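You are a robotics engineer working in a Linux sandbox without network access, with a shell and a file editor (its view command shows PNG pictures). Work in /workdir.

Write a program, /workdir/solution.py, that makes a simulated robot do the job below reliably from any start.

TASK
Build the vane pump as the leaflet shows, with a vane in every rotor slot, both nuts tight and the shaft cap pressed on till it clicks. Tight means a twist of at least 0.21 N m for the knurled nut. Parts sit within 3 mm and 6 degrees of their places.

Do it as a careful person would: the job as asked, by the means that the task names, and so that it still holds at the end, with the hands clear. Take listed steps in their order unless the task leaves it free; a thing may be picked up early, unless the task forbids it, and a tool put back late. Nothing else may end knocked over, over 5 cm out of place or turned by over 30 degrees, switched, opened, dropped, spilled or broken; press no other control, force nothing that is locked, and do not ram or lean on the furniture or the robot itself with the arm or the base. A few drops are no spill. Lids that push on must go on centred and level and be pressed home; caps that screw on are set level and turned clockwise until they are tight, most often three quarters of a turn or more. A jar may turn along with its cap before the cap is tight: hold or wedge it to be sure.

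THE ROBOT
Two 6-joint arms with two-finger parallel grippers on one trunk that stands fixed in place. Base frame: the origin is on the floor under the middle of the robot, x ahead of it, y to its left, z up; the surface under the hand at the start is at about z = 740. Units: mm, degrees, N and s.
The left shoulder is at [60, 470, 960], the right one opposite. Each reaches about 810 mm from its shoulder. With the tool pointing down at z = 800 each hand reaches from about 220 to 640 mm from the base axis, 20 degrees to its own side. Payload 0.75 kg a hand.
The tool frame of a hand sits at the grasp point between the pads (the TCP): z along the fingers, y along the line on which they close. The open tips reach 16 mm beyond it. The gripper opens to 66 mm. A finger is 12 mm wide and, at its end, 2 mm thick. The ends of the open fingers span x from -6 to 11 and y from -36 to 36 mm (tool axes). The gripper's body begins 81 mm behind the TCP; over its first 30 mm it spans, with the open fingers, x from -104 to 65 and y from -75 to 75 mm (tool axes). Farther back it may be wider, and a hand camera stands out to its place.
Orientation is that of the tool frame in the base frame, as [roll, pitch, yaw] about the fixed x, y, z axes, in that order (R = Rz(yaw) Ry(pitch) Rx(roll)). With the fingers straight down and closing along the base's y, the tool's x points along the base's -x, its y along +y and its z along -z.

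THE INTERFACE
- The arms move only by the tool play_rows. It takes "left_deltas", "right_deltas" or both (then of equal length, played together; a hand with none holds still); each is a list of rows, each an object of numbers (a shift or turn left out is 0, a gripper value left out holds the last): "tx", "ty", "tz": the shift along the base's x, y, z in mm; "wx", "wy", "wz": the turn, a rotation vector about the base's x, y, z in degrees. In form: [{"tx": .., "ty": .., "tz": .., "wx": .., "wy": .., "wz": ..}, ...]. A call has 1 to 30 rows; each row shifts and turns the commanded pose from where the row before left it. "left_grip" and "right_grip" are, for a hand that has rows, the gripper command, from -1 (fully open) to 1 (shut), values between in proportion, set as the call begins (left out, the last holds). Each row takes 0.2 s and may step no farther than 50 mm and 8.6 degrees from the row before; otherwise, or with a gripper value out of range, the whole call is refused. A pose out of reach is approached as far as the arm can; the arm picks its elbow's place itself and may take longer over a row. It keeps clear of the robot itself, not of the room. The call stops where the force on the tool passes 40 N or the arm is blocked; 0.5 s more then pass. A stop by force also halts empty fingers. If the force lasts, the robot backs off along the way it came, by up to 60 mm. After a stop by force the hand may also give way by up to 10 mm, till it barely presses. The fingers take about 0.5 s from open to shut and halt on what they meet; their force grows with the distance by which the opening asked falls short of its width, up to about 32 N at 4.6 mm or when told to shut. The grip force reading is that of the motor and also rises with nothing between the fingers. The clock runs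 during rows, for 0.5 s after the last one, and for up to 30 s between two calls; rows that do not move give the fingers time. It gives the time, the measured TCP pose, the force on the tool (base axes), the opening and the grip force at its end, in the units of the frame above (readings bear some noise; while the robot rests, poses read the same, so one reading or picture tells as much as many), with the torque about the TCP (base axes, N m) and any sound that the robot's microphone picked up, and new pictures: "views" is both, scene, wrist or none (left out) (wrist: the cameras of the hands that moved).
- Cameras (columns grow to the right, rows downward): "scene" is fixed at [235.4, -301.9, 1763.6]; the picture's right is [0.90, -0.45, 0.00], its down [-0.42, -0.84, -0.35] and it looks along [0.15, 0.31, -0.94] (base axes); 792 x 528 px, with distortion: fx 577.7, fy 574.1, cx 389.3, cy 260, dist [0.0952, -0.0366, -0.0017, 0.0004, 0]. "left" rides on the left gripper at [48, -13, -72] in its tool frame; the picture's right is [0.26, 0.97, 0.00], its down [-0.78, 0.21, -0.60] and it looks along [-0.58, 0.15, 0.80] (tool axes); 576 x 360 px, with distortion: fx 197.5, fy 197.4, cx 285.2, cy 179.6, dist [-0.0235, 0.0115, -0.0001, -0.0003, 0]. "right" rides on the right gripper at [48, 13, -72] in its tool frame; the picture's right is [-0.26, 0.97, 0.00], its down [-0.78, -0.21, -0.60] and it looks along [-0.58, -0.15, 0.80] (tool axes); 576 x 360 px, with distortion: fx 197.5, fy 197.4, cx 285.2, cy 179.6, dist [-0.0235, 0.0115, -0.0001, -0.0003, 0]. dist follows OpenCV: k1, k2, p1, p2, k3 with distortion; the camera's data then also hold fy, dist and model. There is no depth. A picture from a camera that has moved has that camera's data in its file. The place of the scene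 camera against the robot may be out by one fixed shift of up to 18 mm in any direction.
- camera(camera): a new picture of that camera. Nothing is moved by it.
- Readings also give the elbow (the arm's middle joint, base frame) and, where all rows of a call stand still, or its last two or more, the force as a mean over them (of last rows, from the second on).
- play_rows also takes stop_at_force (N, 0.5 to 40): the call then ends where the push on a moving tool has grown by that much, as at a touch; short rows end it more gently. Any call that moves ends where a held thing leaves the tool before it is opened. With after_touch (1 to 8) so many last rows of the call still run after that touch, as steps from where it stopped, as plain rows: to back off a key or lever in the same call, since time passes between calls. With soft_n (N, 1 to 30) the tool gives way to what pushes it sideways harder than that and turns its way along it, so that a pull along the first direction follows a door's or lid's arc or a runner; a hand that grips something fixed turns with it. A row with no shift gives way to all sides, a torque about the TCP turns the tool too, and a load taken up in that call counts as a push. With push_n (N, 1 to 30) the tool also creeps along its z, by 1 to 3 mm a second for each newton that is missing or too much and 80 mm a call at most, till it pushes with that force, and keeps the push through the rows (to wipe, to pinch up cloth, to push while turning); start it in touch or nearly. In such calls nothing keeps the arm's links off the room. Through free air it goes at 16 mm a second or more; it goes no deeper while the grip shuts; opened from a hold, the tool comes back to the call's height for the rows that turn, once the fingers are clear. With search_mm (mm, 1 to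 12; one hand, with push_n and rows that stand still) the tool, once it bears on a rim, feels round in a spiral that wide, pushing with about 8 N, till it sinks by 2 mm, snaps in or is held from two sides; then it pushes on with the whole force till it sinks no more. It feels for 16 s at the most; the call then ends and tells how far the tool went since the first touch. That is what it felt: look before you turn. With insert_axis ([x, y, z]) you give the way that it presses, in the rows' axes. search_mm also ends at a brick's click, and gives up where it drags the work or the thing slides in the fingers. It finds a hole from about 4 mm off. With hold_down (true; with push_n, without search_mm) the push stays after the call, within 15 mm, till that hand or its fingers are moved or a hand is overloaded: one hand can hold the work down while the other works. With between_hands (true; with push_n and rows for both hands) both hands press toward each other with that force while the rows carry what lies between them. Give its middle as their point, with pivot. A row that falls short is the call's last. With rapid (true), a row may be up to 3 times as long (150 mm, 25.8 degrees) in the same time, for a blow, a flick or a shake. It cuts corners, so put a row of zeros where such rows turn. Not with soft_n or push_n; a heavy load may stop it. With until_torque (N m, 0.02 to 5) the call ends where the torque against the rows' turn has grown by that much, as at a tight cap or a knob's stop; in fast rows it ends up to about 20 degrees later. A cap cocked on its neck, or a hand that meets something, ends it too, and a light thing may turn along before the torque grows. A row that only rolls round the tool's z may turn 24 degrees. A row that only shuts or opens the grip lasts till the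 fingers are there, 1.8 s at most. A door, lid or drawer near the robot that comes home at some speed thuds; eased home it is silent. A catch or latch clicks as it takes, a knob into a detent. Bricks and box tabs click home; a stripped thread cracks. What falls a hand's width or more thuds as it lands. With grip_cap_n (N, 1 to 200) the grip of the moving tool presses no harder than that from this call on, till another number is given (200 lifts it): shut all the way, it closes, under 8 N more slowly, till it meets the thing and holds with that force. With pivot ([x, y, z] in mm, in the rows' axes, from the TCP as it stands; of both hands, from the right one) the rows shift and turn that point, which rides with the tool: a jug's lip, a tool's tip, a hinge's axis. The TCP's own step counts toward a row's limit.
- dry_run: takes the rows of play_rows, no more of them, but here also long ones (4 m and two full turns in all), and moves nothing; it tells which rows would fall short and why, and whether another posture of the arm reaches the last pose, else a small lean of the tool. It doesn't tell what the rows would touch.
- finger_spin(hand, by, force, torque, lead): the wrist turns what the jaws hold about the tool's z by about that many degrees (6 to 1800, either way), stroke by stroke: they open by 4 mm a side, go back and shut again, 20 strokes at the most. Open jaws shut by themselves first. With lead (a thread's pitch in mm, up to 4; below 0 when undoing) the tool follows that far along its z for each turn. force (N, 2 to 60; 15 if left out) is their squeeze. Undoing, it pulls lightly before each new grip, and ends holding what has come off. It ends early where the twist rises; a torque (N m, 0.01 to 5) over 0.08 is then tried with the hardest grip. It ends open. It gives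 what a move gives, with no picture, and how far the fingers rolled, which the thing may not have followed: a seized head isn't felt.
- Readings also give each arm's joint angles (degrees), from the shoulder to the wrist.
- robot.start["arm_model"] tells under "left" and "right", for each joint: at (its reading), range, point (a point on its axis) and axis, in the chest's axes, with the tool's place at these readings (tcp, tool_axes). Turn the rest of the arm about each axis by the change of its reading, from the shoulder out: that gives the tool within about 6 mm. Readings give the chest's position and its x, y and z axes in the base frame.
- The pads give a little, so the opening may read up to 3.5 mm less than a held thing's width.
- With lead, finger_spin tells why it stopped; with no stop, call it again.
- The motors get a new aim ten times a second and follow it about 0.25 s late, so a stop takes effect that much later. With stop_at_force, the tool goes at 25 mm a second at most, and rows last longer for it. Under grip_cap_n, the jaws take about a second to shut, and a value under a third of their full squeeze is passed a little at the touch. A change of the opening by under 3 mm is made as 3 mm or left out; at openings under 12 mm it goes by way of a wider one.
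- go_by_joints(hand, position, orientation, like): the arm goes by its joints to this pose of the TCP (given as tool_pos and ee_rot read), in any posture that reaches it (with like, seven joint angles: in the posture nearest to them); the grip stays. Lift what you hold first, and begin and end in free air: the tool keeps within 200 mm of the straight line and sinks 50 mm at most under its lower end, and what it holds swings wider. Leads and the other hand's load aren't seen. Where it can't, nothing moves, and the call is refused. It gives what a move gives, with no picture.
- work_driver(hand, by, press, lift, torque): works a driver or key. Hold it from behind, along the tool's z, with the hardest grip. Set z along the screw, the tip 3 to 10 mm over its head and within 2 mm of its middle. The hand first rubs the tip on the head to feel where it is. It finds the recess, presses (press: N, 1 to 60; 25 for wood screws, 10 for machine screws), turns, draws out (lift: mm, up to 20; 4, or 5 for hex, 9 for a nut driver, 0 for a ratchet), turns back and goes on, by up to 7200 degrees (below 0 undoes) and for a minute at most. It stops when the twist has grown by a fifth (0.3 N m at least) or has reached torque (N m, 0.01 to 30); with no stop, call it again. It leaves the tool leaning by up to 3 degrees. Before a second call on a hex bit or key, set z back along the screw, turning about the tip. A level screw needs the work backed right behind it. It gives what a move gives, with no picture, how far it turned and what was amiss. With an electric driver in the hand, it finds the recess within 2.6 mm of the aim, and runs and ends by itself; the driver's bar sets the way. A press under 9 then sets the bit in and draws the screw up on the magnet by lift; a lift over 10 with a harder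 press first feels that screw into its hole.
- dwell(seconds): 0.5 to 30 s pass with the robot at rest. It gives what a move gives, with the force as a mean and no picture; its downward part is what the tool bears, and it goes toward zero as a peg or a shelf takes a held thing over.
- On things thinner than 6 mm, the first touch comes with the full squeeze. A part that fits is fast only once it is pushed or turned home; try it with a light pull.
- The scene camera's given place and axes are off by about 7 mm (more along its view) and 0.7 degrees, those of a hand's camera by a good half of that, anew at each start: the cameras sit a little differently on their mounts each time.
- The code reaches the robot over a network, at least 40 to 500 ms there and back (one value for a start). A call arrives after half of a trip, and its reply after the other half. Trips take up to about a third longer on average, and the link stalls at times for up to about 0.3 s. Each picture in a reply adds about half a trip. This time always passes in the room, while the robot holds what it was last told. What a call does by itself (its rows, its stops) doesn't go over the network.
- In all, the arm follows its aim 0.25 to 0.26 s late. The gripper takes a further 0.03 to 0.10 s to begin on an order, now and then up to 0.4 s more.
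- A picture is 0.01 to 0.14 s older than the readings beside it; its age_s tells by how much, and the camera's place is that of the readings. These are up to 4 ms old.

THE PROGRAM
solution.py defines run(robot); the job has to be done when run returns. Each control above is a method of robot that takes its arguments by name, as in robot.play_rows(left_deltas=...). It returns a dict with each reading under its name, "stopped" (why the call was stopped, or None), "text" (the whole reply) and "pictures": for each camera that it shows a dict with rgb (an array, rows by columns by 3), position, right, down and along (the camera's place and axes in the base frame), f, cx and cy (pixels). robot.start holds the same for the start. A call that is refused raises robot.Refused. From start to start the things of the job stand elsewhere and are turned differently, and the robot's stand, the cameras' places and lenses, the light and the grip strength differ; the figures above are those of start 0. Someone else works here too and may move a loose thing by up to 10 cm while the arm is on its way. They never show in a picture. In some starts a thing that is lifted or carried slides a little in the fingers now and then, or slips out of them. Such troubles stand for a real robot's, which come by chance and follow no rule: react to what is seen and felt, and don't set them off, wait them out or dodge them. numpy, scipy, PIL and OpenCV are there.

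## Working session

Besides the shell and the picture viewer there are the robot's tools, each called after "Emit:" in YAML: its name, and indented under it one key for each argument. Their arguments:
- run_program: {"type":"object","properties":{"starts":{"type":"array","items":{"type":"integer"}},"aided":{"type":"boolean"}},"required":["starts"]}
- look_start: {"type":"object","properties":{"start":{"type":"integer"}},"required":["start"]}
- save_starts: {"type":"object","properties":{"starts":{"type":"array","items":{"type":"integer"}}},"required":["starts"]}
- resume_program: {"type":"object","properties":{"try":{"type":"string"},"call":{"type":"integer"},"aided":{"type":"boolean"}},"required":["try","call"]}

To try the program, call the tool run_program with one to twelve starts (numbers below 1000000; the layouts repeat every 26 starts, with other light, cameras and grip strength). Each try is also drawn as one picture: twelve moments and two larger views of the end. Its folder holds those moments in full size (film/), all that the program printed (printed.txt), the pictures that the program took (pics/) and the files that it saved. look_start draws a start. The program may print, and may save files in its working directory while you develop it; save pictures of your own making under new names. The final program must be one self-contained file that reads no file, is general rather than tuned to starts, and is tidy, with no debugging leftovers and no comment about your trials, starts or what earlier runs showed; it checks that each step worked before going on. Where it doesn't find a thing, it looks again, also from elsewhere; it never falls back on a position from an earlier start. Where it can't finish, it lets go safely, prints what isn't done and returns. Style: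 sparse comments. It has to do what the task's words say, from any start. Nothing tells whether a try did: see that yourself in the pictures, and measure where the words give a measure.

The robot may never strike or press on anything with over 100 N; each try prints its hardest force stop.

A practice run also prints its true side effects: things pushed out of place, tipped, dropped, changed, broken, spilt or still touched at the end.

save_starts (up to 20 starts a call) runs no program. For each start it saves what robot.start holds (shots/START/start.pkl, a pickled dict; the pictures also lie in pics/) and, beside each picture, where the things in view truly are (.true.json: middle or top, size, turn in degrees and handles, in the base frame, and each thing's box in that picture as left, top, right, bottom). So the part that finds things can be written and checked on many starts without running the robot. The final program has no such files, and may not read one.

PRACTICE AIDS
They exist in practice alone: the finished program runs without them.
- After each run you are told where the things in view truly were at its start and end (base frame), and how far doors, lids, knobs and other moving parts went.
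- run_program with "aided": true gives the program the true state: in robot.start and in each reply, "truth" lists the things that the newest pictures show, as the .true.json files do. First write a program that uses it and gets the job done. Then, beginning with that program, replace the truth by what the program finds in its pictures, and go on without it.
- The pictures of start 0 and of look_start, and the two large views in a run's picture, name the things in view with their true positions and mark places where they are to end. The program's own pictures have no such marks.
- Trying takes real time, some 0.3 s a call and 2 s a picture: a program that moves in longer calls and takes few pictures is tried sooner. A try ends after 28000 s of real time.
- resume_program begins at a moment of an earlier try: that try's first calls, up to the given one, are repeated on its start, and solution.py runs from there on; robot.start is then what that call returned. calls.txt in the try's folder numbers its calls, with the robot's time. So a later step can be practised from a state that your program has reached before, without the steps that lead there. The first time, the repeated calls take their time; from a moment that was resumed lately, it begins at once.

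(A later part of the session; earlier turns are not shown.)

View /workdir/my/a.png

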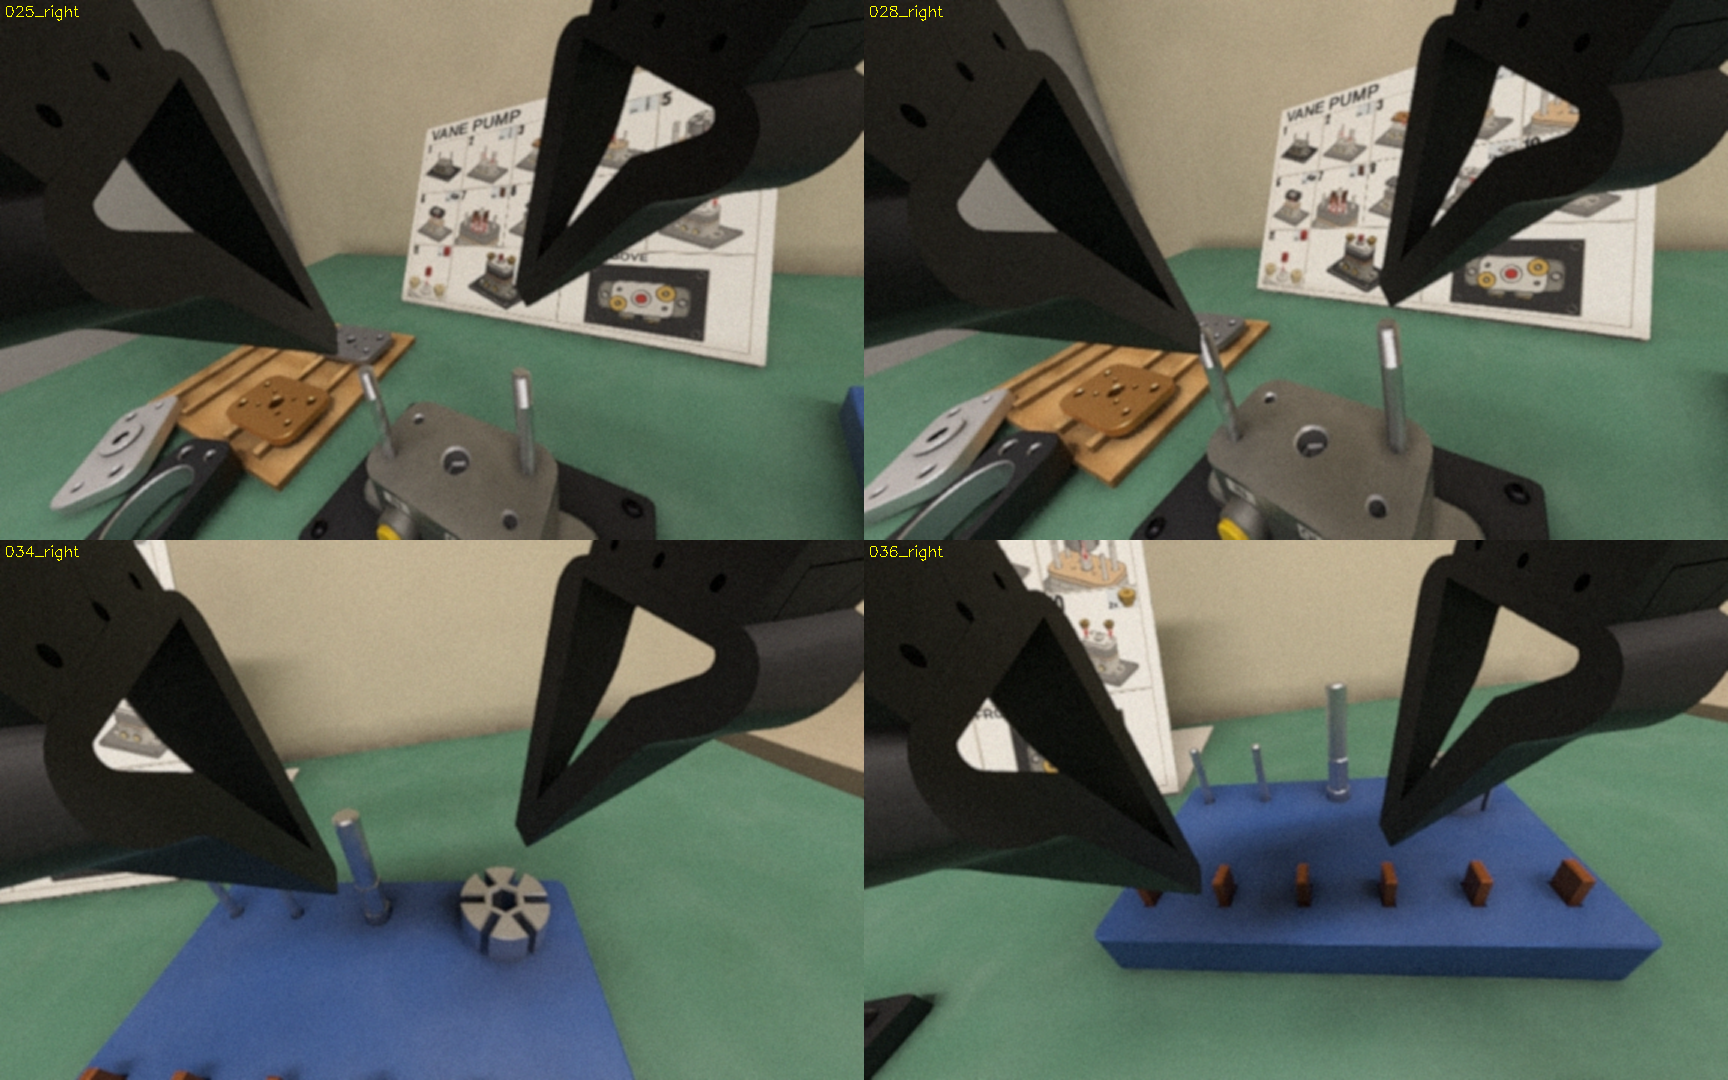

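```bash
cd /workdir; cat > my/kin.py <<'E'
import numpy as np
from scipy.spatial.transform import Rotation as Rot
SIDE={'left':1,'right':-1}
def rz(a):
    c,s=np.cos(np.radians(a)),np.sin(np.radians(a));return np.array([[c,-s,0],[s,c,0],[0,0,1.]])
def ry(a):
    c,s=np.cos(np.radians(a)),np.sin(np.radians(a));return np.array([[c,0,s],[0,1,0],[-s,0,c]])
def rx(a):
    c,s=np.cos(np.radians(a)),np.sin(np.radians(a));return np.array([[1,0,0],[0,c,-s],[0,s,c]])
def T(R=None,p=(0,0,0)):
    M=np.eye(4)
    if R is not None: M[:3,:3]=R
    M[:3,3]=p;return M
def inv(M):
    return T(M[:3,:3].T,-M[:3,:3].T@M[:3,3])
FL=ry(90)
LT=199.8
def fk(h,q):
    s=-SIDE[h]
    R=rz(s*q[0])@ry(q[1]);p=np.array([60,470.*SIDE[h],960])+R@[60,0,300]
    R=R@ry(q[2]-90);p=p+R@[300,0,0]
    R=R@rx(s*q[3])@ry(q[4])@rx(s*q[5])
    return T(R@FL,p+R@[LT,0,0])
def ik(h,M,flip=False):
    s=-SIDE[h]
    w=M[:3,3]-M[:3,2]*LT-[60,470.*SIDE[h],960]
    az=np.degrees(np.arctan2(w[1],w[0]));r=np.hypot(w[0],w[1]);d=np.linalg.norm(w);a=np.hypot(60,300)
    c=(a*a+300**2-d*d)/(600*a)
    if abs(c)>1: return None
    off=np.degrees(np.arctan2(60,300))
    q2=180-np.degrees(np.arccos(c))+off
    q1=np.degrees(np.arctan2(r,w[2])-np.arccos((a*a+d*d-300**2)/(2*a*d)))-off
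    W=(rz(az)@ry(q1+q2-90)).T@M[:3,:3]@FL.T
    q4=np.degrees(np.arccos(np.clip(W[0,0],-1,1)));q3=np.degrees(np.arctan2(W[1,0],-W[2,0]));q5=np.degrees(np.arctan2(W[0,1],W[0,2]))
    if flip: q3,q4,q5=(q3+360)%360-180,-q4,(q5+360)%360-180
    return np.array([s*az,q1,q2,s*q3,q4,s*q5])
def read(r,h):
    return T(Rot.from_euler('xyz',r[h+'_ee_rot'],degrees=True).as_matrix(),r[h+'_tool_pos'])
def joints(r,h):
    return np.array(r[h+'_joint angles'])[[0,1,3,4,5,6]]
def tool(p,az,tilt,roll=0):
    return T(rz(az)@ry(-tilt)@np.diag([-1.,1,-1])@rz(roll),p)
def delta(A,B):
    return np.r_[B[:3,3]-A[:3,3],Rot.from_matrix(B[:3,:3]@A[:3,:3].T).as_rotvec(degrees=True)]
def apply(A,d):
    return T(Rot.from_rotvec(d[3:],degrees=True).as_matrix()@A[:3,:3],A[:3,3]+d[:3])
def row(d):
    return dict(zip(('tx','ty','tz','wx','wy','wz'),map(float,d)))
if __name__=='__main__':
    import pickle
    for s in range(6):
        d=pickle.load(open(f'shots/{s}/start.pkl','rb'))
        for h in SIDE:
            q=np.array(d['arm_model'][h]['at'])[[0,1,3,4,5,6]]
            print(h,delta(read(d,h),fk(h,q)).round(2),(ik(h,read(d,h))-q).round(2), (fk(h,q)[:3,3]-[0,0,960]-d['arm_model'][h]['tcp']).round(2))
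E
python3 my/kin.py
cat > solution.py <<'E'
import sys, pickle, time
sys.path.insert(0,'/workdir/my')
from kin import *
def run(robot):
    t0=time.time()
    cmd={h:read(robot.start,h) for h in SIDE}
    log=[]
    def play(goals,tag,pad=0,**kw):
        n=max(int(max(np.linalg.norm(delta(cmd[h],G)[:3])/30,np.linalg.norm(delta(cmd[h],G)[3:])/6))+1 for h,G in goals.items())
        a={h+'_deltas':[row(delta(cmd[h],G)/n)]*n+[{}]*pad for h,G in goals.items()}
        r=robot.play_rows(**a,**kw);cmd.update(goals)
        log.append((tag,{h:cmd[h].copy() for h in SIDE},{k:v for k,v in r.items() if k!='pictures'}))
    G={'left':tool([500,150,900],-50,40),'right':tool([560,-260,900],10,30)}
    play(G,'go');play(G,'hold');play(G,'hold',pad=10)
    q0={h:ik(h,G[h]) for h in SIDE}
    # all joints together, triangle wave in small steps
    seq=list(np.arange(0,3.01,.25))+list(np.arange(2.75,-3.01,-.25))+list(np.arange(-2.75,0.01,.25))
    for a in seq:
        play({h:fk(h,q0[h]+a) for h in SIDE},'tri')
    for a in (4,-4,2,-2,0):
        play({h:fk(h,q0[h]+a) for h in SIDE},'step')
        play({h:fk(h,q0[h]+a) for h in SIDE},'hold',pad=3)
    pickle.dump(log,open('log.pkl','wb'))
    print('wall',time.time()-t0)
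E
```

```text
left [ 0.11 -0.35 -0.35 -0.    0.05 -0.03] [ 0.01 -0.09  0.06 -0.04  0.01  0.03] [ 0.11 -0.35 -0.25]
right [ 0.23  0.28 -0.02  0.03 -0.01  0.03] [ 0.01 -0.05  0.06 -0.01  0.02  0.03] [ 0.23  0.38 -0.02]
left [ 0.32 -0.44 -0.26  0.    0.06 -0.06] [-0.   -0.13  0.13 -0.03 -0.04  0.06] [ 0.32 -0.34 -0.06]
right [ 0.15  0.47 -0.37 -0.02  0.09  0.01] [ 0.02 -0.14  0.12 -0.07 -0.04  0.02] [ 0.05  0.37 -0.17]
left [ 0.1  -0.46  0.02  0.02  0.04 -0.05] [-0.03 -0.12  0.16 -0.01 -0.08  0.03] [ 0.2  -0.36 -0.08]
right [ 0.09  0.35 -0.1  -0.02  0.03 -0.  ] [-0.01 -0.1   0.14 -0.01 -0.08 -0.01] [ 0.19  0.35 -0.2 ]
left [ 0.22 -0.33 -0.02  0.05 -0.   -0.03] [-0.02 -0.11  0.17  0.03 -0.1   0.01] [ 0.22 -0.33 -0.22]
right [ 0.42  0.28 -0.03 -0.02  0.09  0.08] [ 0.01 -0.15  0.18 -0.03 -0.11  0.1 ] [ 0.32  0.18 -0.03]
left [ 0.19 -0.42 -0.1  -0.04  0.02 -0.01] [ 0.   -0.08  0.09 -0.04  0.01  0.01] [ 0.19 -0.32 -0.1 ]
right [ 0.2   0.35 -0.09 -0.03  0.    0.06] [-0.03 -0.09  0.11  0.02 -0.04  0.03] [ 0.3   0.25 -0.09]
left [ 0.12 -0.26 -0.22 -0.04  0.06 -0.04] [ 0.02 -0.07  0.06 -0.07 -0.    0.07] [ 0.22 -0.36 -0.22]
right [ 0.16  0.15 -0.04  0.04  0.01  0.07] [ 0.02 -0.03  0.03 -0.03  0.02  0.09] [ 0.16  0.35 -0.14]
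```

Emit:
run_program:
  starts: [0,1,2,3]
  aided: true

```text
start 0: the program ran to its end; ended at 67 s after 62 calls; force stops 0; side effects: none; picture: runs/005_start0/film.png
truly, at the start (base frame, mm): bronze wear plate middle [473.0, 201.0, 762.0], turned -84.0 degrees; cam ring middle [378.0, 190.0, 756.0], turned 20.0 degrees; steel port plate middle [576.0, 212.0, 762.0], turned -84.0 degrees; pump cover middle [380.0, 310.0, 755.0], turned 52.0 degrees; dowel pin middle [640.0, -207.0, 778.0], turned -101.0 degrees; dowel pin middle [632.0, -246.0, 778.0], turned -101.0 degrees; pump shaft middle [623.0, -295.0, 791.0], turned -101.0 degrees; slotted rotor middle [604.0, -363.0, 777.0], turned -101.0 degrees; pump vane middle [559.0, -192.0, 770.0], turned -11.0 degrees; pump vane middle [553.0, -227.0, 770.0], turned -11.0 degrees; pump vane middle [546.0, -262.0, 770.0], turned -11.0 degrees; pump vane middle [539.0, -298.0, 770.0], turned -11.0 degrees; pump vane middle [532.0, -333.0, 770.0], turned -11.0 degrees; pump vane middle [525.0, -368.0, 770.0], turned -11.0 degrees; knurled nut middle [455.0, -332.0, 751.0], turned -14.0 degrees; knurled nut middle [432.0, -153.0, 751.0], turned -11.0 degrees
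truly, at the end (base frame, mm): bronze wear plate middle [473.0, 201.0, 762.0], turned -84.0 degrees; cam ring middle [378.0, 190.0, 756.0], turned 20.0 degrees; steel port plate middle [576.0, 212.0, 762.0], turned -84.0 degrees; pump cover middle [380.0, 310.0, 755.0], turned 52.0 degrees; dowel pin middle [640.0, -207.0, 778.0], turned -101.0 degrees; dowel pin middle [632.0, -246.0, 778.0], turned -101.0 degrees; pump shaft middle [623.0, -295.0, 791.0], turned -101.0 degrees; slotted rotor middle [604.0, -363.0, 777.0], turned -101.0 degrees; pump vane middle [559.0, -192.0, 770.0], turned -11.0 degrees; pump vane middle [553.0, -227.0, 770.0], turned -11.0 degrees; pump vane middle [546.0, -262.0, 770.0], turned -11.0 degrees; pump vane middle [539.0, -298.0, 770.0], turned -11.0 degrees; pump vane middle [532.0, -333.0, 770.0], turned -11.0 degrees; pump vane middle [525.0, -368.0, 770.0], turned -11.0 degrees; knurled nut middle [455.0, -332.0, 751.0], turned -14.0 degrees; knurled nut middle [432.0, -153.0, 751.0], turned -11.0 degrees
wall 52.5456120967865

start 1: the program ran to its end; ended at 59 s after 62 calls; force stops 0; side effects: none; picture: runs/005_start1/film.png
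truly, at the start (base frame, mm): bronze wear plate middle [489.0, 333.0, 762.0], turned -80.0 degrees; cam ring middle [608.0, 522.0, 763.0], turned -50.0 degrees; steel port plate middle [591.0, 351.0, 762.0], turned -80.0 degrees; pump cover middle [349.0, 256.0, 749.0], turned 99.0 degrees; dowel pin middle [511.0, -97.0, 778.0], turned -83.0 degrees; dowel pin middle [516.0, -137.0, 778.0], turned -83.0 degrees; pump shaft middle [522.0, -186.0, 791.0], turned -83.0 degrees; slotted rotor middle [524.0, -256.0, 777.0], turned -83.0 degrees; pump vane middle [429.0, -107.0, 770.0], turned 7.0 degrees; pump vane middle [434.0, -142.0, 770.0], turned 7.0 degrees; pump vane middle [438.0, -178.0, 770.0], turned 7.0 degrees; pump vane middle [442.0, -214.0, 770.0], turned 7.0 degrees; pump vane middle [447.0, -250.0, 770.0], turned 7.0 degrees; pump vane middle [451.0, -285.0, 770.0], turned 7.0 degrees; knurled nut middle [377.0, 21.0, 751.0], turned -76.0 degrees; knurled nut middle [603.0, 161.0, 751.0], turned 35.0 degrees
truly, at the end (base frame, mm): bronze wear plate middle [489.0, 333.0, 762.0], turned -80.0 degrees; cam ring middle [608.0, 522.0, 763.0], turned -50.0 degrees; steel port plate middle [591.0, 351.0, 762.0], turned -80.0 degrees; pump cover middle [349.0, 256.0, 749.0], turned 99.0 degrees; dowel pin middle [511.0, -97.0, 778.0], turned -83.0 degrees; dowel pin middle [516.0, -137.0, 778.0], turned -83.0 degrees; pump shaft middle [522.0, -186.0, 791.0], turned -83.0 degrees; slotted rotor middle [524.0, -256.0, 777.0], turned -83.0 degrees; pump vane middle [429.0, -107.0, 770.0], turned 7.0 degrees; pump vane middle [434.0, -142.0, 770.0], turned 7.0 degrees; pump vane middle [438.0, -178.0, 770.0], turned 7.0 degrees; pump vane middle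 [442.0, -214.0, 770.0], turned 7.0 degrees; pump vane middle [447.0, -250.0, 770.0], turned 7.0 degrees; pump vane middle [451.0, -285.0, 770.0], turned 7.0 degrees; knurled nut middle [377.0, 21.0, 751.0], turned -76.0 degrees; knurled nut middle [603.0, 161.0, 751.0], turned 35.0 degrees
wall 48.879284620285034

start 2: the program ran to its end; ended at 77 s after 62 calls; force stops 0; side effects: none; picture: runs/005_start2/film.png
truly, at the start (base frame, mm): bronze wear plate middle [429.0, 317.0, 762.0], turned -80.0 degrees; cam ring middle [564.0, 521.0, 759.0], turned 153.0 degrees; steel port plate middle [532.0, 334.0, 762.0], turned -80.0 degrees; pump cover middle [331.0, 256.0, 749.0], turned -138.0 degrees; dowel pin middle [645.0, -143.0, 778.0], turned -124.0 degrees; dowel pin middle [623.0, -176.0, 778.0], turned -124.0 degrees; pump shaft middle [595.0, -218.0, 791.0], turned -124.0 degrees; slotted rotor middle [551.0, -272.0, 777.0], turned -124.0 degrees; pump vane middle [577.0, -97.0, 770.0], turned -34.0 degrees; pump vane middle [557.0, -127.0, 770.0], turned -34.0 degrees; pump vane middle [537.0, -157.0, 770.0], turned -34.0 degrees; pump vane middle [517.0, -187.0, 770.0], turned -34.0 degrees; pump vane middle [497.0, -217.0, 770.0], turned -34.0 degrees; pump vane middle [477.0, -247.0, 770.0], turned -34.0 degrees; knurled nut middle [309.0, 3.0, 751.0], turned 109.0 degrees; knurled nut middle [273.0, 69.0, 751.0], turned 62.0 degrees
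truly, at the end (base frame, mm): bronze wear plate middle [429.0, 317.0, 762.0], turned -80.0 degrees; cam ring middle [564.0, 521.0, 759.0], turned 153.0 degrees; steel port plate middle [532.0, 334.0, 762.0], turned -80.0 degrees; pump cover middle [331.0, 256.0, 749.0], turned -138.0 degrees; dowel pin middle [645.0, -143.0, 778.0], turned -124.0 degrees; dowel pin middle [623.0, -176.0, 778.0], turned -124.0 degrees; pump shaft middle [595.0, -218.0, 791.0], turned -124.0 degrees; slotted rotor middle [551.0, -272.0, 777.0], turned -124.0 degrees; pump vane middle [577.0, -97.0, 770.0], turned -34.0 degrees; pump vane middle [557.0, -127.0, 770.0], turned -34.0 degrees; pump vane middle [537.0, -157.0, 770.0], turned -34.0 degrees; pump vane middle [517.0, -187.0, 770.0], turned -34.0 degrees; pump vane middle [497.0, -217.0, 770.0], turned -34.0 degrees; pump vane middle [477.0, -247.0, 770.0], turned -34.0 degrees; knurled nut middle [309.0, 3.0, 751.0], turned 109.0 degrees; knurled nut middle [273.0, 69.0, 751.0], turned 62.0 degrees
wall 60.61112117767334

start 3: the program ran to its end; ended at 64 s after 62 calls; force stops 0; side effects: none; picture: runs/005_start3/film.png
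truly, at the start (base frame, mm): bronze wear plate middle [495.0, 237.0, 762.0], turned -94.0 degrees; cam ring middle [436.0, 387.0, 761.0], turned -76.0 degrees; steel port plate middle [599.0, 230.0, 762.0], turned -94.0 degrees; pump cover middle [563.0, 72.0, 757.0], turned 54.0 degrees; dowel pin middle [547.0, -201.0, 778.0], turned -128.0 degrees; dowel pin middle [523.0, -232.0, 778.0], turned -128.0 degrees; pump shaft middle [492.0, -272.0, 791.0], turned -128.0 degrees; slotted rotor middle [445.0, -324.0, 777.0], turned -128.0 degrees; pump vane middle [482.0, -151.0, 770.0], turned -38.0 degrees; pump vane middle [460.0, -179.0, 770.0], turned -38.0 degrees; pump vane middle [438.0, -208.0, 770.0], turned -38.0 degrees; pump vane middle [416.0, -236.0, 770.0], turned -38.0 degrees; pump vane middle [394.0, -265.0, 770.0], turned -38.0 degrees; pump vane middle [372.0, -293.0, 770.0], turned -38.0 degrees; knurled nut middle [585.0, -78.0, 751.0], turned 11.0 degrees; knurled nut middle [653.0, -276.0, 751.0], turned 43.0 degrees
truly, at the end (base frame, mm): bronze wear plate middle [495.0, 237.0, 762.0], turned -94.0 degrees; cam ring middle [436.0, 387.0, 761.0], turned -76.0 degrees; steel port plate middle [599.0, 230.0, 762.0], turned -94.0 degrees; pump cover middle [563.0, 72.0, 757.0], turned 54.0 degrees; dowel pin middle [547.0, -201.0, 778.0], turned -128.0 degrees; dowel pin middle [523.0, -232.0, 778.0], turned -128.0 degrees; pump shaft middle [492.0, -272.0, 791.0], turned -128.0 degrees; slotted rotor middle [445.0, -324.0, 777.0], turned -128.0 degrees; pump vane middle [482.0, -151.0, 770.0], turned -38.0 degrees; pump vane middle [460.0, -179.0, 770.0], turned -38.0 degrees; pump vane middle [438.0, -208.0, 770.0], turned -38.0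 degrees; pump vane middle [416.0, -236.0, 770.0], turned -38.0 degrees; pump vane middle [394.0, -265.0, 770.0], turned -38.0 degrees; pump vane middle [372.0, -293.0, 770.0], turned -38.0 degrees; knurled nut middle [585.0, -78.0, 751.0], turned 11.0 degrees; knurled nut middle [653.0, -276.0, 751.0], turned 43.0 degrees
wall 50.555965423583984
```

```bash
cd /workdir; ls runs; python3 -c "import matplotlib; print(matplotlib.__version__)"; pip list 2>/dev/null; which gcc cc g++
```

```text
002_start1
004_start0
005_start0
005_start1
005_start2
005_start3Traceback (most recent call last):
  File "<string>", line 1, in <module>
    import matplotlib; print(matplotlib.__version__)
    ^^^^^^^^^^^^^^^^^
ModuleNotFoundError: No module named 'matplotlib'
which: no gcc in (/usr/local/sbin:/usr/local/bin:/usr/sbin:/usr/bin:/sbin:/bin)
which: no cc in (/usr/local/sbin:/usr/local/bin:/usr/sbin:/usr/bin:/sbin:/bin)
which: no g++ in (/usr/local/sbin:/usr/local/bin:/usr/sbin:/usr/bin:/sbin:/bin)
```

```bash
cd /workdir; cat > my/t.py <<'E'
import sys;sys.path.insert(0,'my')
import pickle
from kin import *
np.set_printoptions(precision=2,suppress=True,linewidth=200,floatmode='fixed',sign=' ')
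log=pickle.load(open('runs/005_start0/log.pkl','rb'))
q0={h:ik(h,log[0][1][h]) for h in SIDE}
print(q0)
for tag,c,r in log:
    print(tag[:3],'%5.2f'%(ik('left',c['left'])-q0['left'])[0],*[ik(h,read(r,h))-q0[h] for h in SIDE])
for s in (1,2,3):
    log=pickle.load(open(f'runs/005_start{s}/log.pkl','rb'))
    for i in (15,39,51,53,55):
        tag,c,r=log[i];print(s,i,*[ik(h,c[h])-ik(h,read(r,h)) for h in SIDE])
E
python3 my/t.py
```

```text
{'left': array([ 31.80,  22.07, 100.70,  32.64,  21.86, -44.86]), 'right': array([ 25.63,  24.26,  92.67, -13.66,  34.77,  24.91])}
go  0.00 [-0.35 -0.93  0.45  0.64  1.89 -0.60] [-0.31 -0.79  1.21  1.27 -0.23 -1.08]
hol  0.00 [-0.34 -0.88  0.49  1.07  1.79 -0.62] [-0.26 -0.78  1.25  1.08 -0.44 -0.88]
hol  0.00 [-0.32 -0.86  0.43  1.01  1.81 -0.54] [-0.27 -0.74  1.24  1.07 -0.48 -0.87]
tri -0.00 [-0.28 -0.86  0.44  0.80  1.72 -0.32] [-0.27 -0.73  1.25  1.06 -0.50 -0.87]
tri  0.25 [-0.32 -0.26  0.45  2.60  1.78 -2.21] [-0.17 -0.59  1.20  1.35 -0.55 -1.00]
tri  0.50 [-0.06 -0.04  0.44  2.66  1.76 -1.64] [ 0.05 -0.39  1.47  1.63 -0.47 -0.81]
tri  0.75 [ 0.15  0.21  0.56  2.92  2.04 -1.38] [ 0.33  0.05  1.81  1.91 -0.27 -0.50]
tri  1.00 [ 0.43  0.54  0.82  2.81  2.16 -0.84] [ 0.68  0.13  2.13  1.81 -0.13  0.03]
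tri  1.25 [ 0.67  0.86  0.88  3.11  2.41 -0.58] [ 0.77  0.33  2.12  2.38  0.50  0.04]
tri  1.50 [ 0.98  0.90  1.43  3.07  2.67 -0.21] [ 1.02  0.64  2.46  2.63  0.62  0.33]
tri  1.75 [ 1.22  1.32  1.52  3.18  3.06  0.32] [ 1.16  0.72  2.93  3.00  0.59  0.41]
tri  2.00 [ 1.44  1.32  1.90  3.52  3.30  0.48] [ 1.44  1.01  3.02  2.97  1.08  0.57]
tri  2.25 [ 1.71  1.80  2.01  3.83  3.40  0.59] [ 1.71  1.27  3.33  3.21  1.29  0.98]
tri  2.50 [ 1.96  2.03  2.31  4.04  3.37  0.86] [ 1.93  1.69  3.51  3.57  1.32  1.25]
tri  2.75 [ 2.20  2.28  2.69  4.53  3.56  0.98] [ 2.27  1.95  3.65  3.60  2.11  1.42]
tri  3.00 [ 2.63  2.53  2.96  4.81  3.83  1.23] [ 2.62  2.15  3.71  3.72  2.68  2.06]
tri  2.75 [ 2.52  2.54  2.96  4.84  3.92  0.78] [ 2.65  2.17  3.76  3.59  2.19  2.10]
tri  2.50 [ 2.05  2.59  3.00  4.90  3.83  0.12] [ 2.37  2.19  3.62  3.68  2.30  1.66]
tri  2.25 [ 1.79  2.57  2.81  4.44  3.72  0.19] [ 2.01  2.18  3.54  3.72  2.07  0.72]
tri  2.00 [ 1.44  2.58  2.63  4.19  3.67 -0.11] [ 1.93  2.17  3.44  2.95  1.64  1.06]
tri  1.75 [ 1.27  2.58  2.49  4.32  3.19 -0.83] [ 1.58  2.17  3.32  2.59  1.43  1.01]
tri  1.50 [ 0.96  2.55  2.09  4.33  3.16 -1.38] [ 1.29  2.15  2.86  2.54  1.29  0.82]
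tri  1.25 [ 0.97  2.48  1.71  3.41  2.71 -0.80] [ 1.11  2.13  2.81  2.18  0.58  0.56]
tri  1.00 [ 0.70  2.03  1.56  3.06  2.43 -0.79] [ 0.88  2.09  2.50  1.94  0.47  0.24]
tri  0.75 [ 0.41  1.92  1.48  3.35  2.34 -1.84] [ 0.75  1.88  2.21  1.77  0.37 -0.08]
tri  0.50 [ 0.14  1.76  0.96  2.83  2.34 -1.38] [ 0.52  1.55  1.66  1.30  0.32 -0.02]
tri  0.25 [-0.15  1.62  0.42  2.01  2.01 -1.55] [ 0.17  1.29  1.40  1.40  0.20 -0.83]
tri -0.00 [-0.42  1.38  0.37  2.26  1.70 -2.35] [-0.02  0.88  1.40  1.07  0.05 -0.95]
tri -0.25 [-0.55  1.01  0.35  1.99  1.25 -2.30] [-0.43  0.58  1.20  1.08 -0.51 -1.29]
tri -0.50 [-0.97  0.69 -0.11  1.77  1.37 -2.73] [-0.58  0.53  0.62  0.88 -0.57 -1.86]
tri -0.75 [-1.29  0.44 -0.18  2.00  1.04 -3.51] [-0.79  0.10  0.60  0.26 -1.03 -1.67]
tri -1.00 [-1.59  0.25 -0.59  1.39  0.85 -3.35] [-1.03  0.02  0.41  0.03 -1.24 -1.72]
tri -1.25 [-1.73  0.03 -0.83  1.33  0.71 -3.83] [-1.42 -0.14  0.07  0.05 -1.38 -2.72]
tri -1.50 [-1.99 -0.17 -0.87  1.22  0.08 -3.92] [-1.75 -0.46  0.13 -0.18 -2.14 -2.74]
tri -1.75 [-2.11 -0.33 -1.33  0.73  0.05 -4.31] [-1.92 -0.79 -0.49 -0.14 -2.01 -2.95]
tri -2.00 [-2.57 -0.68 -1.45  1.45 -0.29 -5.67] [-2.19 -0.99 -0.53 -0.94 -2.46 -2.76]
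tri -2.25 [-2.58 -0.89 -1.87 -0.21 -0.46 -4.30] [-2.60 -1.22 -0.78 -0.50 -2.82 -4.10]
tri -2.50 [-2.87 -1.14 -2.21  0.01 -0.54 -4.96] [-2.81 -1.32 -1.02 -0.83 -3.04 -3.94]
tri -2.75 [-3.50 -1.41 -2.22  0.92 -0.81 -6.43] [-2.91 -1.53 -1.09 -1.55 -3.48 -3.82]
tri -3.00 [-3.45 -1.66 -2.76 -1.15 -1.31 -4.89] [-3.20 -1.81 -1.65 -1.61 -3.44 -4.09]
tri -2.75 [-3.37 -1.76 -2.67 -0.05 -1.26 -5.75] [-3.21 -1.82 -1.79 -1.45 -3.42 -4.09]
tri -2.50 [-2.90 -1.74 -2.72 -0.09 -1.25 -5.07] [-2.86 -1.88 -1.37 -1.72 -3.51 -3.22]
tri -2.25 [-2.78 -1.76 -2.62  0.25 -0.97 -4.84] [-2.55 -1.87 -1.39 -1.61 -2.97 -2.99]
tri -2.00 [-2.37 -1.82 -2.32  0.25 -0.89 -4.34] [-2.39 -1.89 -1.36 -0.71 -2.73 -3.15]
tri -1.75 [-2.20 -1.78 -2.01  0.76 -0.45 -4.16] [-2.15 -1.88 -0.88 -0.55 -2.64 -3.04]
tri -1.50 [-1.93 -1.73 -1.86  0.53 -0.49 -3.66] [-1.80 -1.94 -0.75 -0.40 -2.30 -2.79]
tri -1.25 [-1.85 -1.44 -1.72  1.94  0.13 -4.82] [-1.69 -1.84 -0.46  0.08 -1.64 -2.72]
tri -1.00 [-1.84 -1.29 -1.37  2.12  0.48 -4.52] [-1.50 -1.79 -0.26  0.17 -1.59 -2.46]
tri -0.75 [-1.52 -1.09 -1.10  2.01  0.85 -3.87] [-1.23 -1.32 -0.23  0.45 -1.21 -2.31]
tri -0.50 [-1.12 -0.78 -0.91  1.71  0.96 -2.98] [-0.87 -1.00 -0.08  0.77 -0.79 -2.22]
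tri -0.25 [-0.77 -0.57 -0.65  1.97  1.15 -2.68] [-0.38 -0.85  0.37  0.32 -0.89 -0.75]
tri -0.00 [-0.62 -0.42 -0.09  1.98  1.48 -2.04] [-0.25 -0.65  0.51  0.68 -0.46 -0.72]
ste  4.00 [ 3.40  3.53  3.96  6.21  4.91  1.39] [ 3.90  3.14  4.53  4.45  3.43  3.31]
hol  4.00 [ 3.41  3.54  4.04  6.23  4.88  1.56] [ 3.91  3.22  4.48  4.38  3.54  3.39]
ste -4.00 [-4.23 -2.27 -4.13 -1.95 -2.03 -5.60] [-4.02 -2.98 -2.78 -2.60 -4.12 -4.85]
hol -4.00 [-4.22 -2.24 -4.46 -2.28 -1.87 -5.58] [-4.01 -3.04 -2.81 -2.71 -4.21 -4.75]
ste  2.00 [ 1.67  1.84  1.65  3.82  2.95 -0.01] [ 1.29  1.17  2.65  3.07  1.39  0.52]
hol  2.00 [ 1.68  1.93  1.66  3.86  3.10  0.04] [ 1.29  1.21  2.71  3.11  1.37  0.49]
ste -2.00 [-2.23 -1.01 -1.41 -0.20 -0.21 -3.63] [-2.26 -1.11 -0.71 -0.50 -2.14 -3.40]
hol -2.00 [-2.20 -1.05 -1.51 -0.32 -0.23 -3.61] [-2.22 -1.18 -0.68 -0.58 -2.18 -3.31]
ste -0.00 [-0.50 -0.38 -0.63  1.78  1.51 -2.04] [-0.50 -1.04  0.78  1.59 -0.66 -2.12]
hol -0.00 [-0.43 -0.31 -0.57  1.65  1.42 -1.75] [-0.47 -0.98  0.86  1.52 -0.69 -1.94]
1 15 [ 0.50  0.51 -0.44 -2.08 -0.19  2.01] [ 0.65  0.94 -0.66 -1.17  0.32  1.28]
1 39 [ 0.32 -1.40 -0.51 -2.79 -1.16  2.69] [ 0.25 -1.16 -1.03 -2.30  0.15  2.04]
1 51 [ 0.67  0.38 -0.06 -2.54 -0.58  2.65] [ 0.54  0.75 -0.82 -1.81  0.74  1.87]
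1 53 [ 0.44  0.54 -0.28 -1.36 -0.49  1.81] [ 0.31  1.07 -0.87 -0.92  0.64  0.86]
1 55 [ 0.19 -0.96 -0.85 -2.28 -1.13  2.24] [ 0.32 -0.87 -1.10 -2.35 -0.07  2.09]
2 15 [ 0.29  0.66 -0.45 -1.49 -0.10  1.35] [ 0.35  1.20 -0.91 -0.96  0.70  0.75]
2 39 [ 0.22 -1.23 -0.73 -2.91 -1.15  2.75] [ 0.12 -1.04 -0.67 -1.90 -0.43  1.58]
2 51 [ 0.59  0.47 -0.39 -2.57 -0.69  2.66] [ 0.38  0.88 -0.37 -1.08  0.28  1.11]
2 53 [ 0.42  0.49 -0.25 -1.79 -0.71  2.00] [ 0.41  1.13 -0.88 -0.89  0.35  1.03]
2 55 [ 0.31 -1.27 -0.39 -1.96 -1.65  2.06] [ 0.13 -0.82 -0.88 -1.71 -0.08  1.10]
3 15 [ 0.59  0.47  0.39 -1.29 -1.10  1.31] [ 0.33  0.48 -0.28 -0.19  0.44  0.48]
3 39 [ 0.20 -1.32 -0.12 -2.08 -1.72  1.87] [ 0.03 -1.28 -0.88 -1.12  0.21  1.08]
3 51 [ 0.51  0.51  0.29 -1.74 -1.06  1.82] [ 0.24  0.37 -0.22 -0.28  0.47  0.54]
3 53 [ 0.60  0.49  0.13 -1.70 -0.88  1.75] [ 0.14  0.37 -0.17 -0.12  0.38  0.36]
3 55 [ 0.32 -1.32  0.42 -1.78 -2.16  1.77] [ 0.10 -1.21 -0.83 -1.16  0.22  1.17]
```

```bash
cd /workdir; cat > my/t.py <<'E'
import sys;sys.path.insert(0,'my')
import pickle
from kin import *
np.set_printoptions(precision=2,suppress=True,linewidth=200,floatmode='fixed',sign=' ')
def jac(h,q):
    M=fk(h,q);return np.array([delta(M,fk(h,q+np.eye(6)[i]*1e-3))/1e-3 for i in range(6)]).T
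for s in range(4):
  log=pickle.load(open(f'runs/005_start{s}/log.pkl','rb'))
  for h in SIDE:
    E=[];Tq=[]
    for tag,c,r in log:
        q=ik(h,read(r,h));J=jac(h,q);J[:3]*=57.3/1000
        Tq.append(J.T@np.r_[r[h+'_force'],r[h+'_moment']]);E.append(ik(h,c[h])-joints(r,h))
    E=np.array(E);Tq=np.array(Tq)
    o=[np.polyfit(Tq[:,i],np.radians(E[:,i]),1) for i in range(6)]
    print(s,h,'kp',np.array([1/x[0] for x in o]),'off',np.degrees([x[1] for x in o]),'res',np.array([np.degrees(np.std(np.polyval(o[i],Tq[:,i])-np.radians(E[:,i]))) for i in range(6)]),'tq',Tq.std(0))
log=pickle.load(open(f'runs/005_start0/log.pkl','rb'))
h='right'
for tag,c,r in log[3:28]:
    q=ik(h,read(r,h));J=jac(h,q);J[:3]*=57.3/1000
    print(ik(h,c[h])-joints(r,h),J.T@np.r_[r[h+'_force'],r[h+'_moment']], q-joints(r,h))
E
python3 my/t.py
```

```text
0 left kp [-931.35 -120.97 -243.27  109.34 -110.27 1219.89] off [ 0.45 -0.25  0.04 -1.98 -1.53  2.04] res [ 0.14  0.34  0.26  0.54  0.21  0.65] tq [ 0.33  1.61  1.27  0.10  0.47  0.05]
0 right kp [-1752.77  -113.88  -299.43  -115.95  -135.34   -18.42] off [ 0.29  0.03 -0.96 -1.17  0.44  1.26] res [ 0.18  0.27  0.23  0.27  0.21  0.29] tq [ 0.29  1.58  1.13  0.12  0.46  0.05]
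1 left kp [-381.77 -130.90 -255.38  147.80  -97.44  -19.60] off [ 0.39 -0.30 -0.20 -1.83 -0.87  1.92] res [ 0.15  0.20  0.22  0.44  0.26  0.47] tq [ 0.26  1.64  1.04  0.08  0.31  0.06]
1 right kp [-550.21 -104.72 -212.28  -45.67 -278.29  -39.09] off [ 0.37  0.12 -0.82 -1.64  0.26  1.63] res [ 0.17  0.30  0.17  0.39  0.22  0.45] tq [ 0.28  1.46  1.03  0.11  0.49  0.06]
2 left kp [-292.19 -122.86 -279.38   31.62  -88.24  -39.61] off [ 0.34 -0.24 -0.32 -1.87 -0.94  1.97] res [ 0.13  0.19  0.16  0.44  0.28  0.48] tq [ 0.27  1.64  0.99  0.07  0.35  0.06]
2 right kp [-413.60 -104.52 -231.20  -52.32 -204.57  -61.96] off [ 0.29  0.24 -0.61 -1.48  0.07  1.44] res [ 0.17  0.30  0.22  0.32  0.23  0.31] tq [ 0.30  1.39  0.88  0.12  0.38  0.05]
3 left kp [-388.38 -139.93 -241.53   55.23  -99.48  -38.47] off [ 0.45 -0.33  0.32 -1.62 -1.63  1.64] res [ 0.15  0.19  0.21  0.43  0.25  0.45] tq [ 0.30  1.74  1.30  0.09  0.42  0.05]
3 right kp [3572.68 -117.29 -210.68 -112.25 -187.08  -25.34] off [ 0.14 -0.30 -0.46 -0.59  0.27  0.74] res [ 0.20  0.21  0.18  0.31  0.20  0.29] tq [ 0.29  1.50  0.98  0.13  0.42  0.06]
[ 0.23  0.56 -1.03 -1.16  0.37  1.01] [ 0.03 -0.99 -0.19  0.05  0.21  0.03] [-0.04 -0.17  0.22 -0.10 -0.13  0.14]
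[ 0.48  0.71 -0.78 -1.11  0.72  1.26] [-0.11 -1.36 -1.07 -0.15 -0.34 -0.04] [ 0.06 -0.13  0.17 -0.01 -0.08  0.00]
[ 0.43  0.76 -0.83 -1.16  0.87  1.41] [-0.10 -1.47 -1.03 -0.17 -0.39 -0.07] [-0.03 -0.13  0.13 -0.03 -0.10  0.09]
[ 0.38  0.61 -0.88 -1.21  0.92  1.36] [ 0.12 -0.71 -0.42  0.02 -0.22  0.02] [-0.04 -0.09  0.17 -0.05 -0.10  0.11]
[ 0.33  0.76 -1.03 -0.86  1.07  1.01] [ 0.08 -1.65 -1.23 -0.03 -0.48  0.01] [ 0.01 -0.12  0.10 -0.05 -0.06  0.04]
[ 0.48  0.81 -0.78 -1.11  0.72  1.26] [ 0.24 -1.06 -0.40 -0.01 -0.13 -0.02] [-0.00 -0.12  0.09  0.02 -0.03  0.05]
[ 0.53  0.76 -0.83 -1.16  0.87  1.21] [-0.04 -1.41 -0.89 -0.08 -0.27 -0.01] [ 0.04 -0.10  0.13 -0.03 -0.02  0.04]
[ 0.58  0.91 -0.98 -1.21  1.02  1.26] [-0.21 -1.36 -1.01 -0.18 -0.39 -0.06] [-0.01 -0.12  0.19  0.04 -0.14 -0.08]
[ 0.53  0.86 -0.83 -0.96  0.77  1.51] [-0.48 -1.15 -0.76 -0.18 -0.27 -0.04] [-0.03 -0.14  0.19  0.01 -0.15  0.08]
[ 0.58  0.91 -0.98 -1.01  0.92  1.46] [-0.11 -1.48 -1.15 -0.08 -0.41  0.00] [ 0.04 -0.07  0.09 -0.05 -0.04  0.19]
[ 0.63  0.76 -0.83 -1.16  1.07  1.41] [ 0.22 -1.39 -0.99  0.03 -0.40  0.03] [ 0.06 -0.05  0.18 -0.10 -0.11  0.16]
[ 0.48  0.71 -0.78 -0.91  0.52  1.46] [-0.06 -1.32 -0.62 -0.13 -0.17 -0.07] [ 0.00 -0.09  0.12 -0.06 -0.12  0.13]
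[ 0.43  0.76 -0.53 -0.86  0.27  1.01] [-0.15 -0.21  0.37 -0.06  0.17 -0.06] [ 0.04 -0.10  0.18 -0.14 -0.05  0.07]
[ 0.18  0.51 -0.78 -1.01  0.42  0.96] [-0.58 -1.37 -1.38 -0.11 -0.34  0.09] [ 0.07 -0.07  0.23 -0.17 -0.14  0.30]
[ 0.13  0.26 -1.03 -1.26  0.17  1.01] [-0.51  0.99  2.23  0.04  0.99  0.03] [-0.00 -0.06  0.09 -0.08 -0.03  0.17]
[ 0.18  0.01 -1.18 -1.41  0.12  1.46] [ 0.03  0.86  1.69  0.15  0.90  0.05] [-0.06 -0.06  0.10  0.06 -0.06 -0.07]
[ 0.13 -0.24 -1.33 -1.06  0.37  1.11] [-0.66  1.00  0.98 -0.08  0.54  0.03] [ 0.05 -0.07  0.10 -0.11  0.01  0.16]
[ 0.18 -0.49 -1.48 -0.91  0.32  0.86] [ 0.19  1.45  1.42  0.19  0.55  0.04] [ 0.01 -0.08  0.08 -0.07  0.00  0.12]
[ 0.23 -0.74 -1.23 -1.16  0.17  0.91] [ 0.00  1.47  1.29  0.07  0.57  0.01] [ 0.02 -0.09  0.12 -0.12 -0.04  0.22]
[ 0.18 -0.99 -1.48 -1.11  0.62  0.96] [ 0.30  2.10  1.18  0.23  0.25  0.10] [ 0.04 -0.12  0.07 -0.18 -0.05  0.27]
[ 0.13 -1.14 -1.33 -0.86  0.47  0.71] [ 0.22  1.95  0.89  0.16  0.19  0.04] [ 0.01 -0.05  0.16  0.08 -0.06 -0.06]
[-0.02 -1.19 -1.28 -1.01  0.32  0.86] [ 0.22  2.88  1.71  0.25  0.46  0.06] [-0.02 -0.07  0.18  0.01 -0.06  0.03]
[ 0.03 -1.14 -1.03 -0.96  0.07  0.71] [-0.38  1.82  0.66  0.03 -0.03  0.06] [ 0.05 -0.09  0.13 -0.16 -0.11  0.19]
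[ 0.08 -1.09 -1.08 -1.21  0.12  1.16] [-0.14  2.83  1.54  0.14  0.30  0.06] [ 0.00 -0.06  0.06 -0.06  0.07  0.08]
[ 0.03 -0.94 -1.33 -1.16 -0.13  1.11] [-0.72  2.27  0.99 -0.05  0.20  0.04] [ 0.01 -0.06  0.07 -0.09 -0.08  0.16]
```

```bash
cd /workdir; sed -i 's/\[60,0,300\]/[59.55,0,300]/; s/np.hypot(60,300)/np.hypot(59.55,300)/; s/np.arctan2(60,300)/np.arctan2(59.55,300)/' my/kin.py; python3 my/kin.py | head -4
cat > my/arm0.py <<'E'
from kin import *
class Arm:
    def __init__(s,robot,h):
        s.robot,s.h=robot,h
        s.cmd=read(robot.start,h);s.take(robot.start)
        s.x=np.array([[0,0,0,0,0,0.],[.12,.95,.27,.2,.25,.25]]).T
        s.P=np.array([np.diag([1.,d**2]) for d in (.05,.2,.1,.1,.1,.1)])
        s.log=[]
    def take(s,r):
        s.r=r;s.pose=read(r,s.h);q=ik(s.h,s.pose);j=joints(r,s.h)
        s.q=j if q is None or abs(q-j).max()>1 else (q+j)/2
    def run(s,U,pad=0,**kw):
        rows=[];c=s.cmd
        for u in U:
            G=fk(s.h,u);d=delta(c,G);n=int(max(np.linalg.norm(d[:3])/48,np.linalg.norm(d[3:])/8.4))+1
            rows+=[row(d/n)]*n;c=G
        rows+=[{}]*pad
        for i in range(0,len(rows),30):
            k=dict(kw)
            if i+30<len(rows): k.pop('views',None)
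            r=s.robot.play_rows(**{s.h+'_deltas':rows[i:i+30]},**k)
            if r['stopped']: print('STOP',r['stopped'])
        s.cmd=c;s.take(r);return r
    def follow(s,Q,learn=True,tol=.04,**kw):
        u=ik(s.h,s.cmd);U=[];prev=s.q.copy();q0=s.q.copy();dr=np.zeros(6);run=np.zeros(6)
        for q in Q:
            d=q-prev;mv=abs(d)>tol
            run=np.where(mv,np.where(np.sign(d)==dr,run+abs(d),abs(d)),run)
            dr=np.where(mv,np.sign(d),dr)
            u=np.where(mv,q+s.x[:,0]+dr*s.x[:,1],u);prev=np.where(mv,q,prev);U.append(u)
        r=s.run(U,**kw)
        e=u-s.q;far=np.linalg.norm(Q[-1]-q0)
        for j in range(6):
            s.P[j,0,0]+=.0004+(.012*far)**2
            if learn and dr[j] and (run[j]>.5 or (s.q[j]-q0[j])*dr[j]>.1):
                H=np.array([1,dr[j]]);K=s.P[j]@H/(H@s.P[j]@H+.12**2)
                s.x[j]+=K*(e[j]-H@s.x[j]);s.P[j]-=np.outer(K,H@s.P[j])
        s.log.append((q0,Q[-1],u,s.q.copy(),s.x.copy()))
        return r
    def line(s,G,step=25,**kw):
        d=delta(s.pose,G);n=int(max(np.linalg.norm(d[:3])/step,np.linalg.norm(d[3:])/5))+1
        return s.follow([ik(s.h,apply(s.pose,d*(i+1)/n)) for i in range(n)],**kw)
    def go(s,G,**kw):
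        q=ik(s.h,G);n=int(max(abs(q-s.q)/[3.5,3.5,4,7,6,7]))+1
        return s.follow([s.q+(q-s.q)*(i+1)/n for i in range(n)],**kw)
E
cat > solution.py <<'E'
import sys, pickle, time
sys.path.insert(0,'/workdir/my')
from arm0 import *
np.set_printoptions(precision=1,suppress=True,linewidth=200,floatmode='fixed',sign=' ')
def run(robot):
    a=Arm(robot,'right');rng=np.random.default_rng(0)
    b=Arm(robot,'left');b.go(tool([300,400,1000],0,0))
    G0=tool([490,0,920],47,40)
    a.go(G0)
    for mode,kw in (('plain',{}),('pad2',dict(pad=2)),('slow',dict(step=1.0))):
        E=[]
        for k in range(8):
            G=apply(G0,np.r_[rng.normal(size=3)*8,0,0,0]);e=[]
            for it in range(4):
                a.line(G,**kw);e.append(delta(G,a.pose)[:3])
            E.append(e)
        E=np.array(E)@rz(47)
        print(mode,'rms radial,tang,z by iter',np.sqrt((E**2).mean(0)).round(2).tolist())
    pickle.dump(a.log,open('log.pkl','wb'))
    print(a.x.T.round(2).tolist())
E
```

```text
left [-0.11  0.02 -0.23 -0.    0.05 -0.03] [ 0.01  0.01 -0.05 -0.04  0.03  0.03] [-0.11  0.02 -0.13]
right [-0.06 -0.06  0.01  0.03 -0.01  0.03] [ 0.01  0.04 -0.04 -0.01  0.04  0.03] [-0.06  0.04  0.01]
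left [-0.02 -0.15 -0.2   0.    0.06 -0.06] [-0.   -0.05  0.02 -0.03 -0.02  0.06] [-0.02 -0.05  0.  ]
right [-0.07  0.08 -0.28 -0.02  0.09  0.01] [ 0.02 -0.05  0.01 -0.07 -0.02  0.02] [-0.17 -0.02 -0.08]
```

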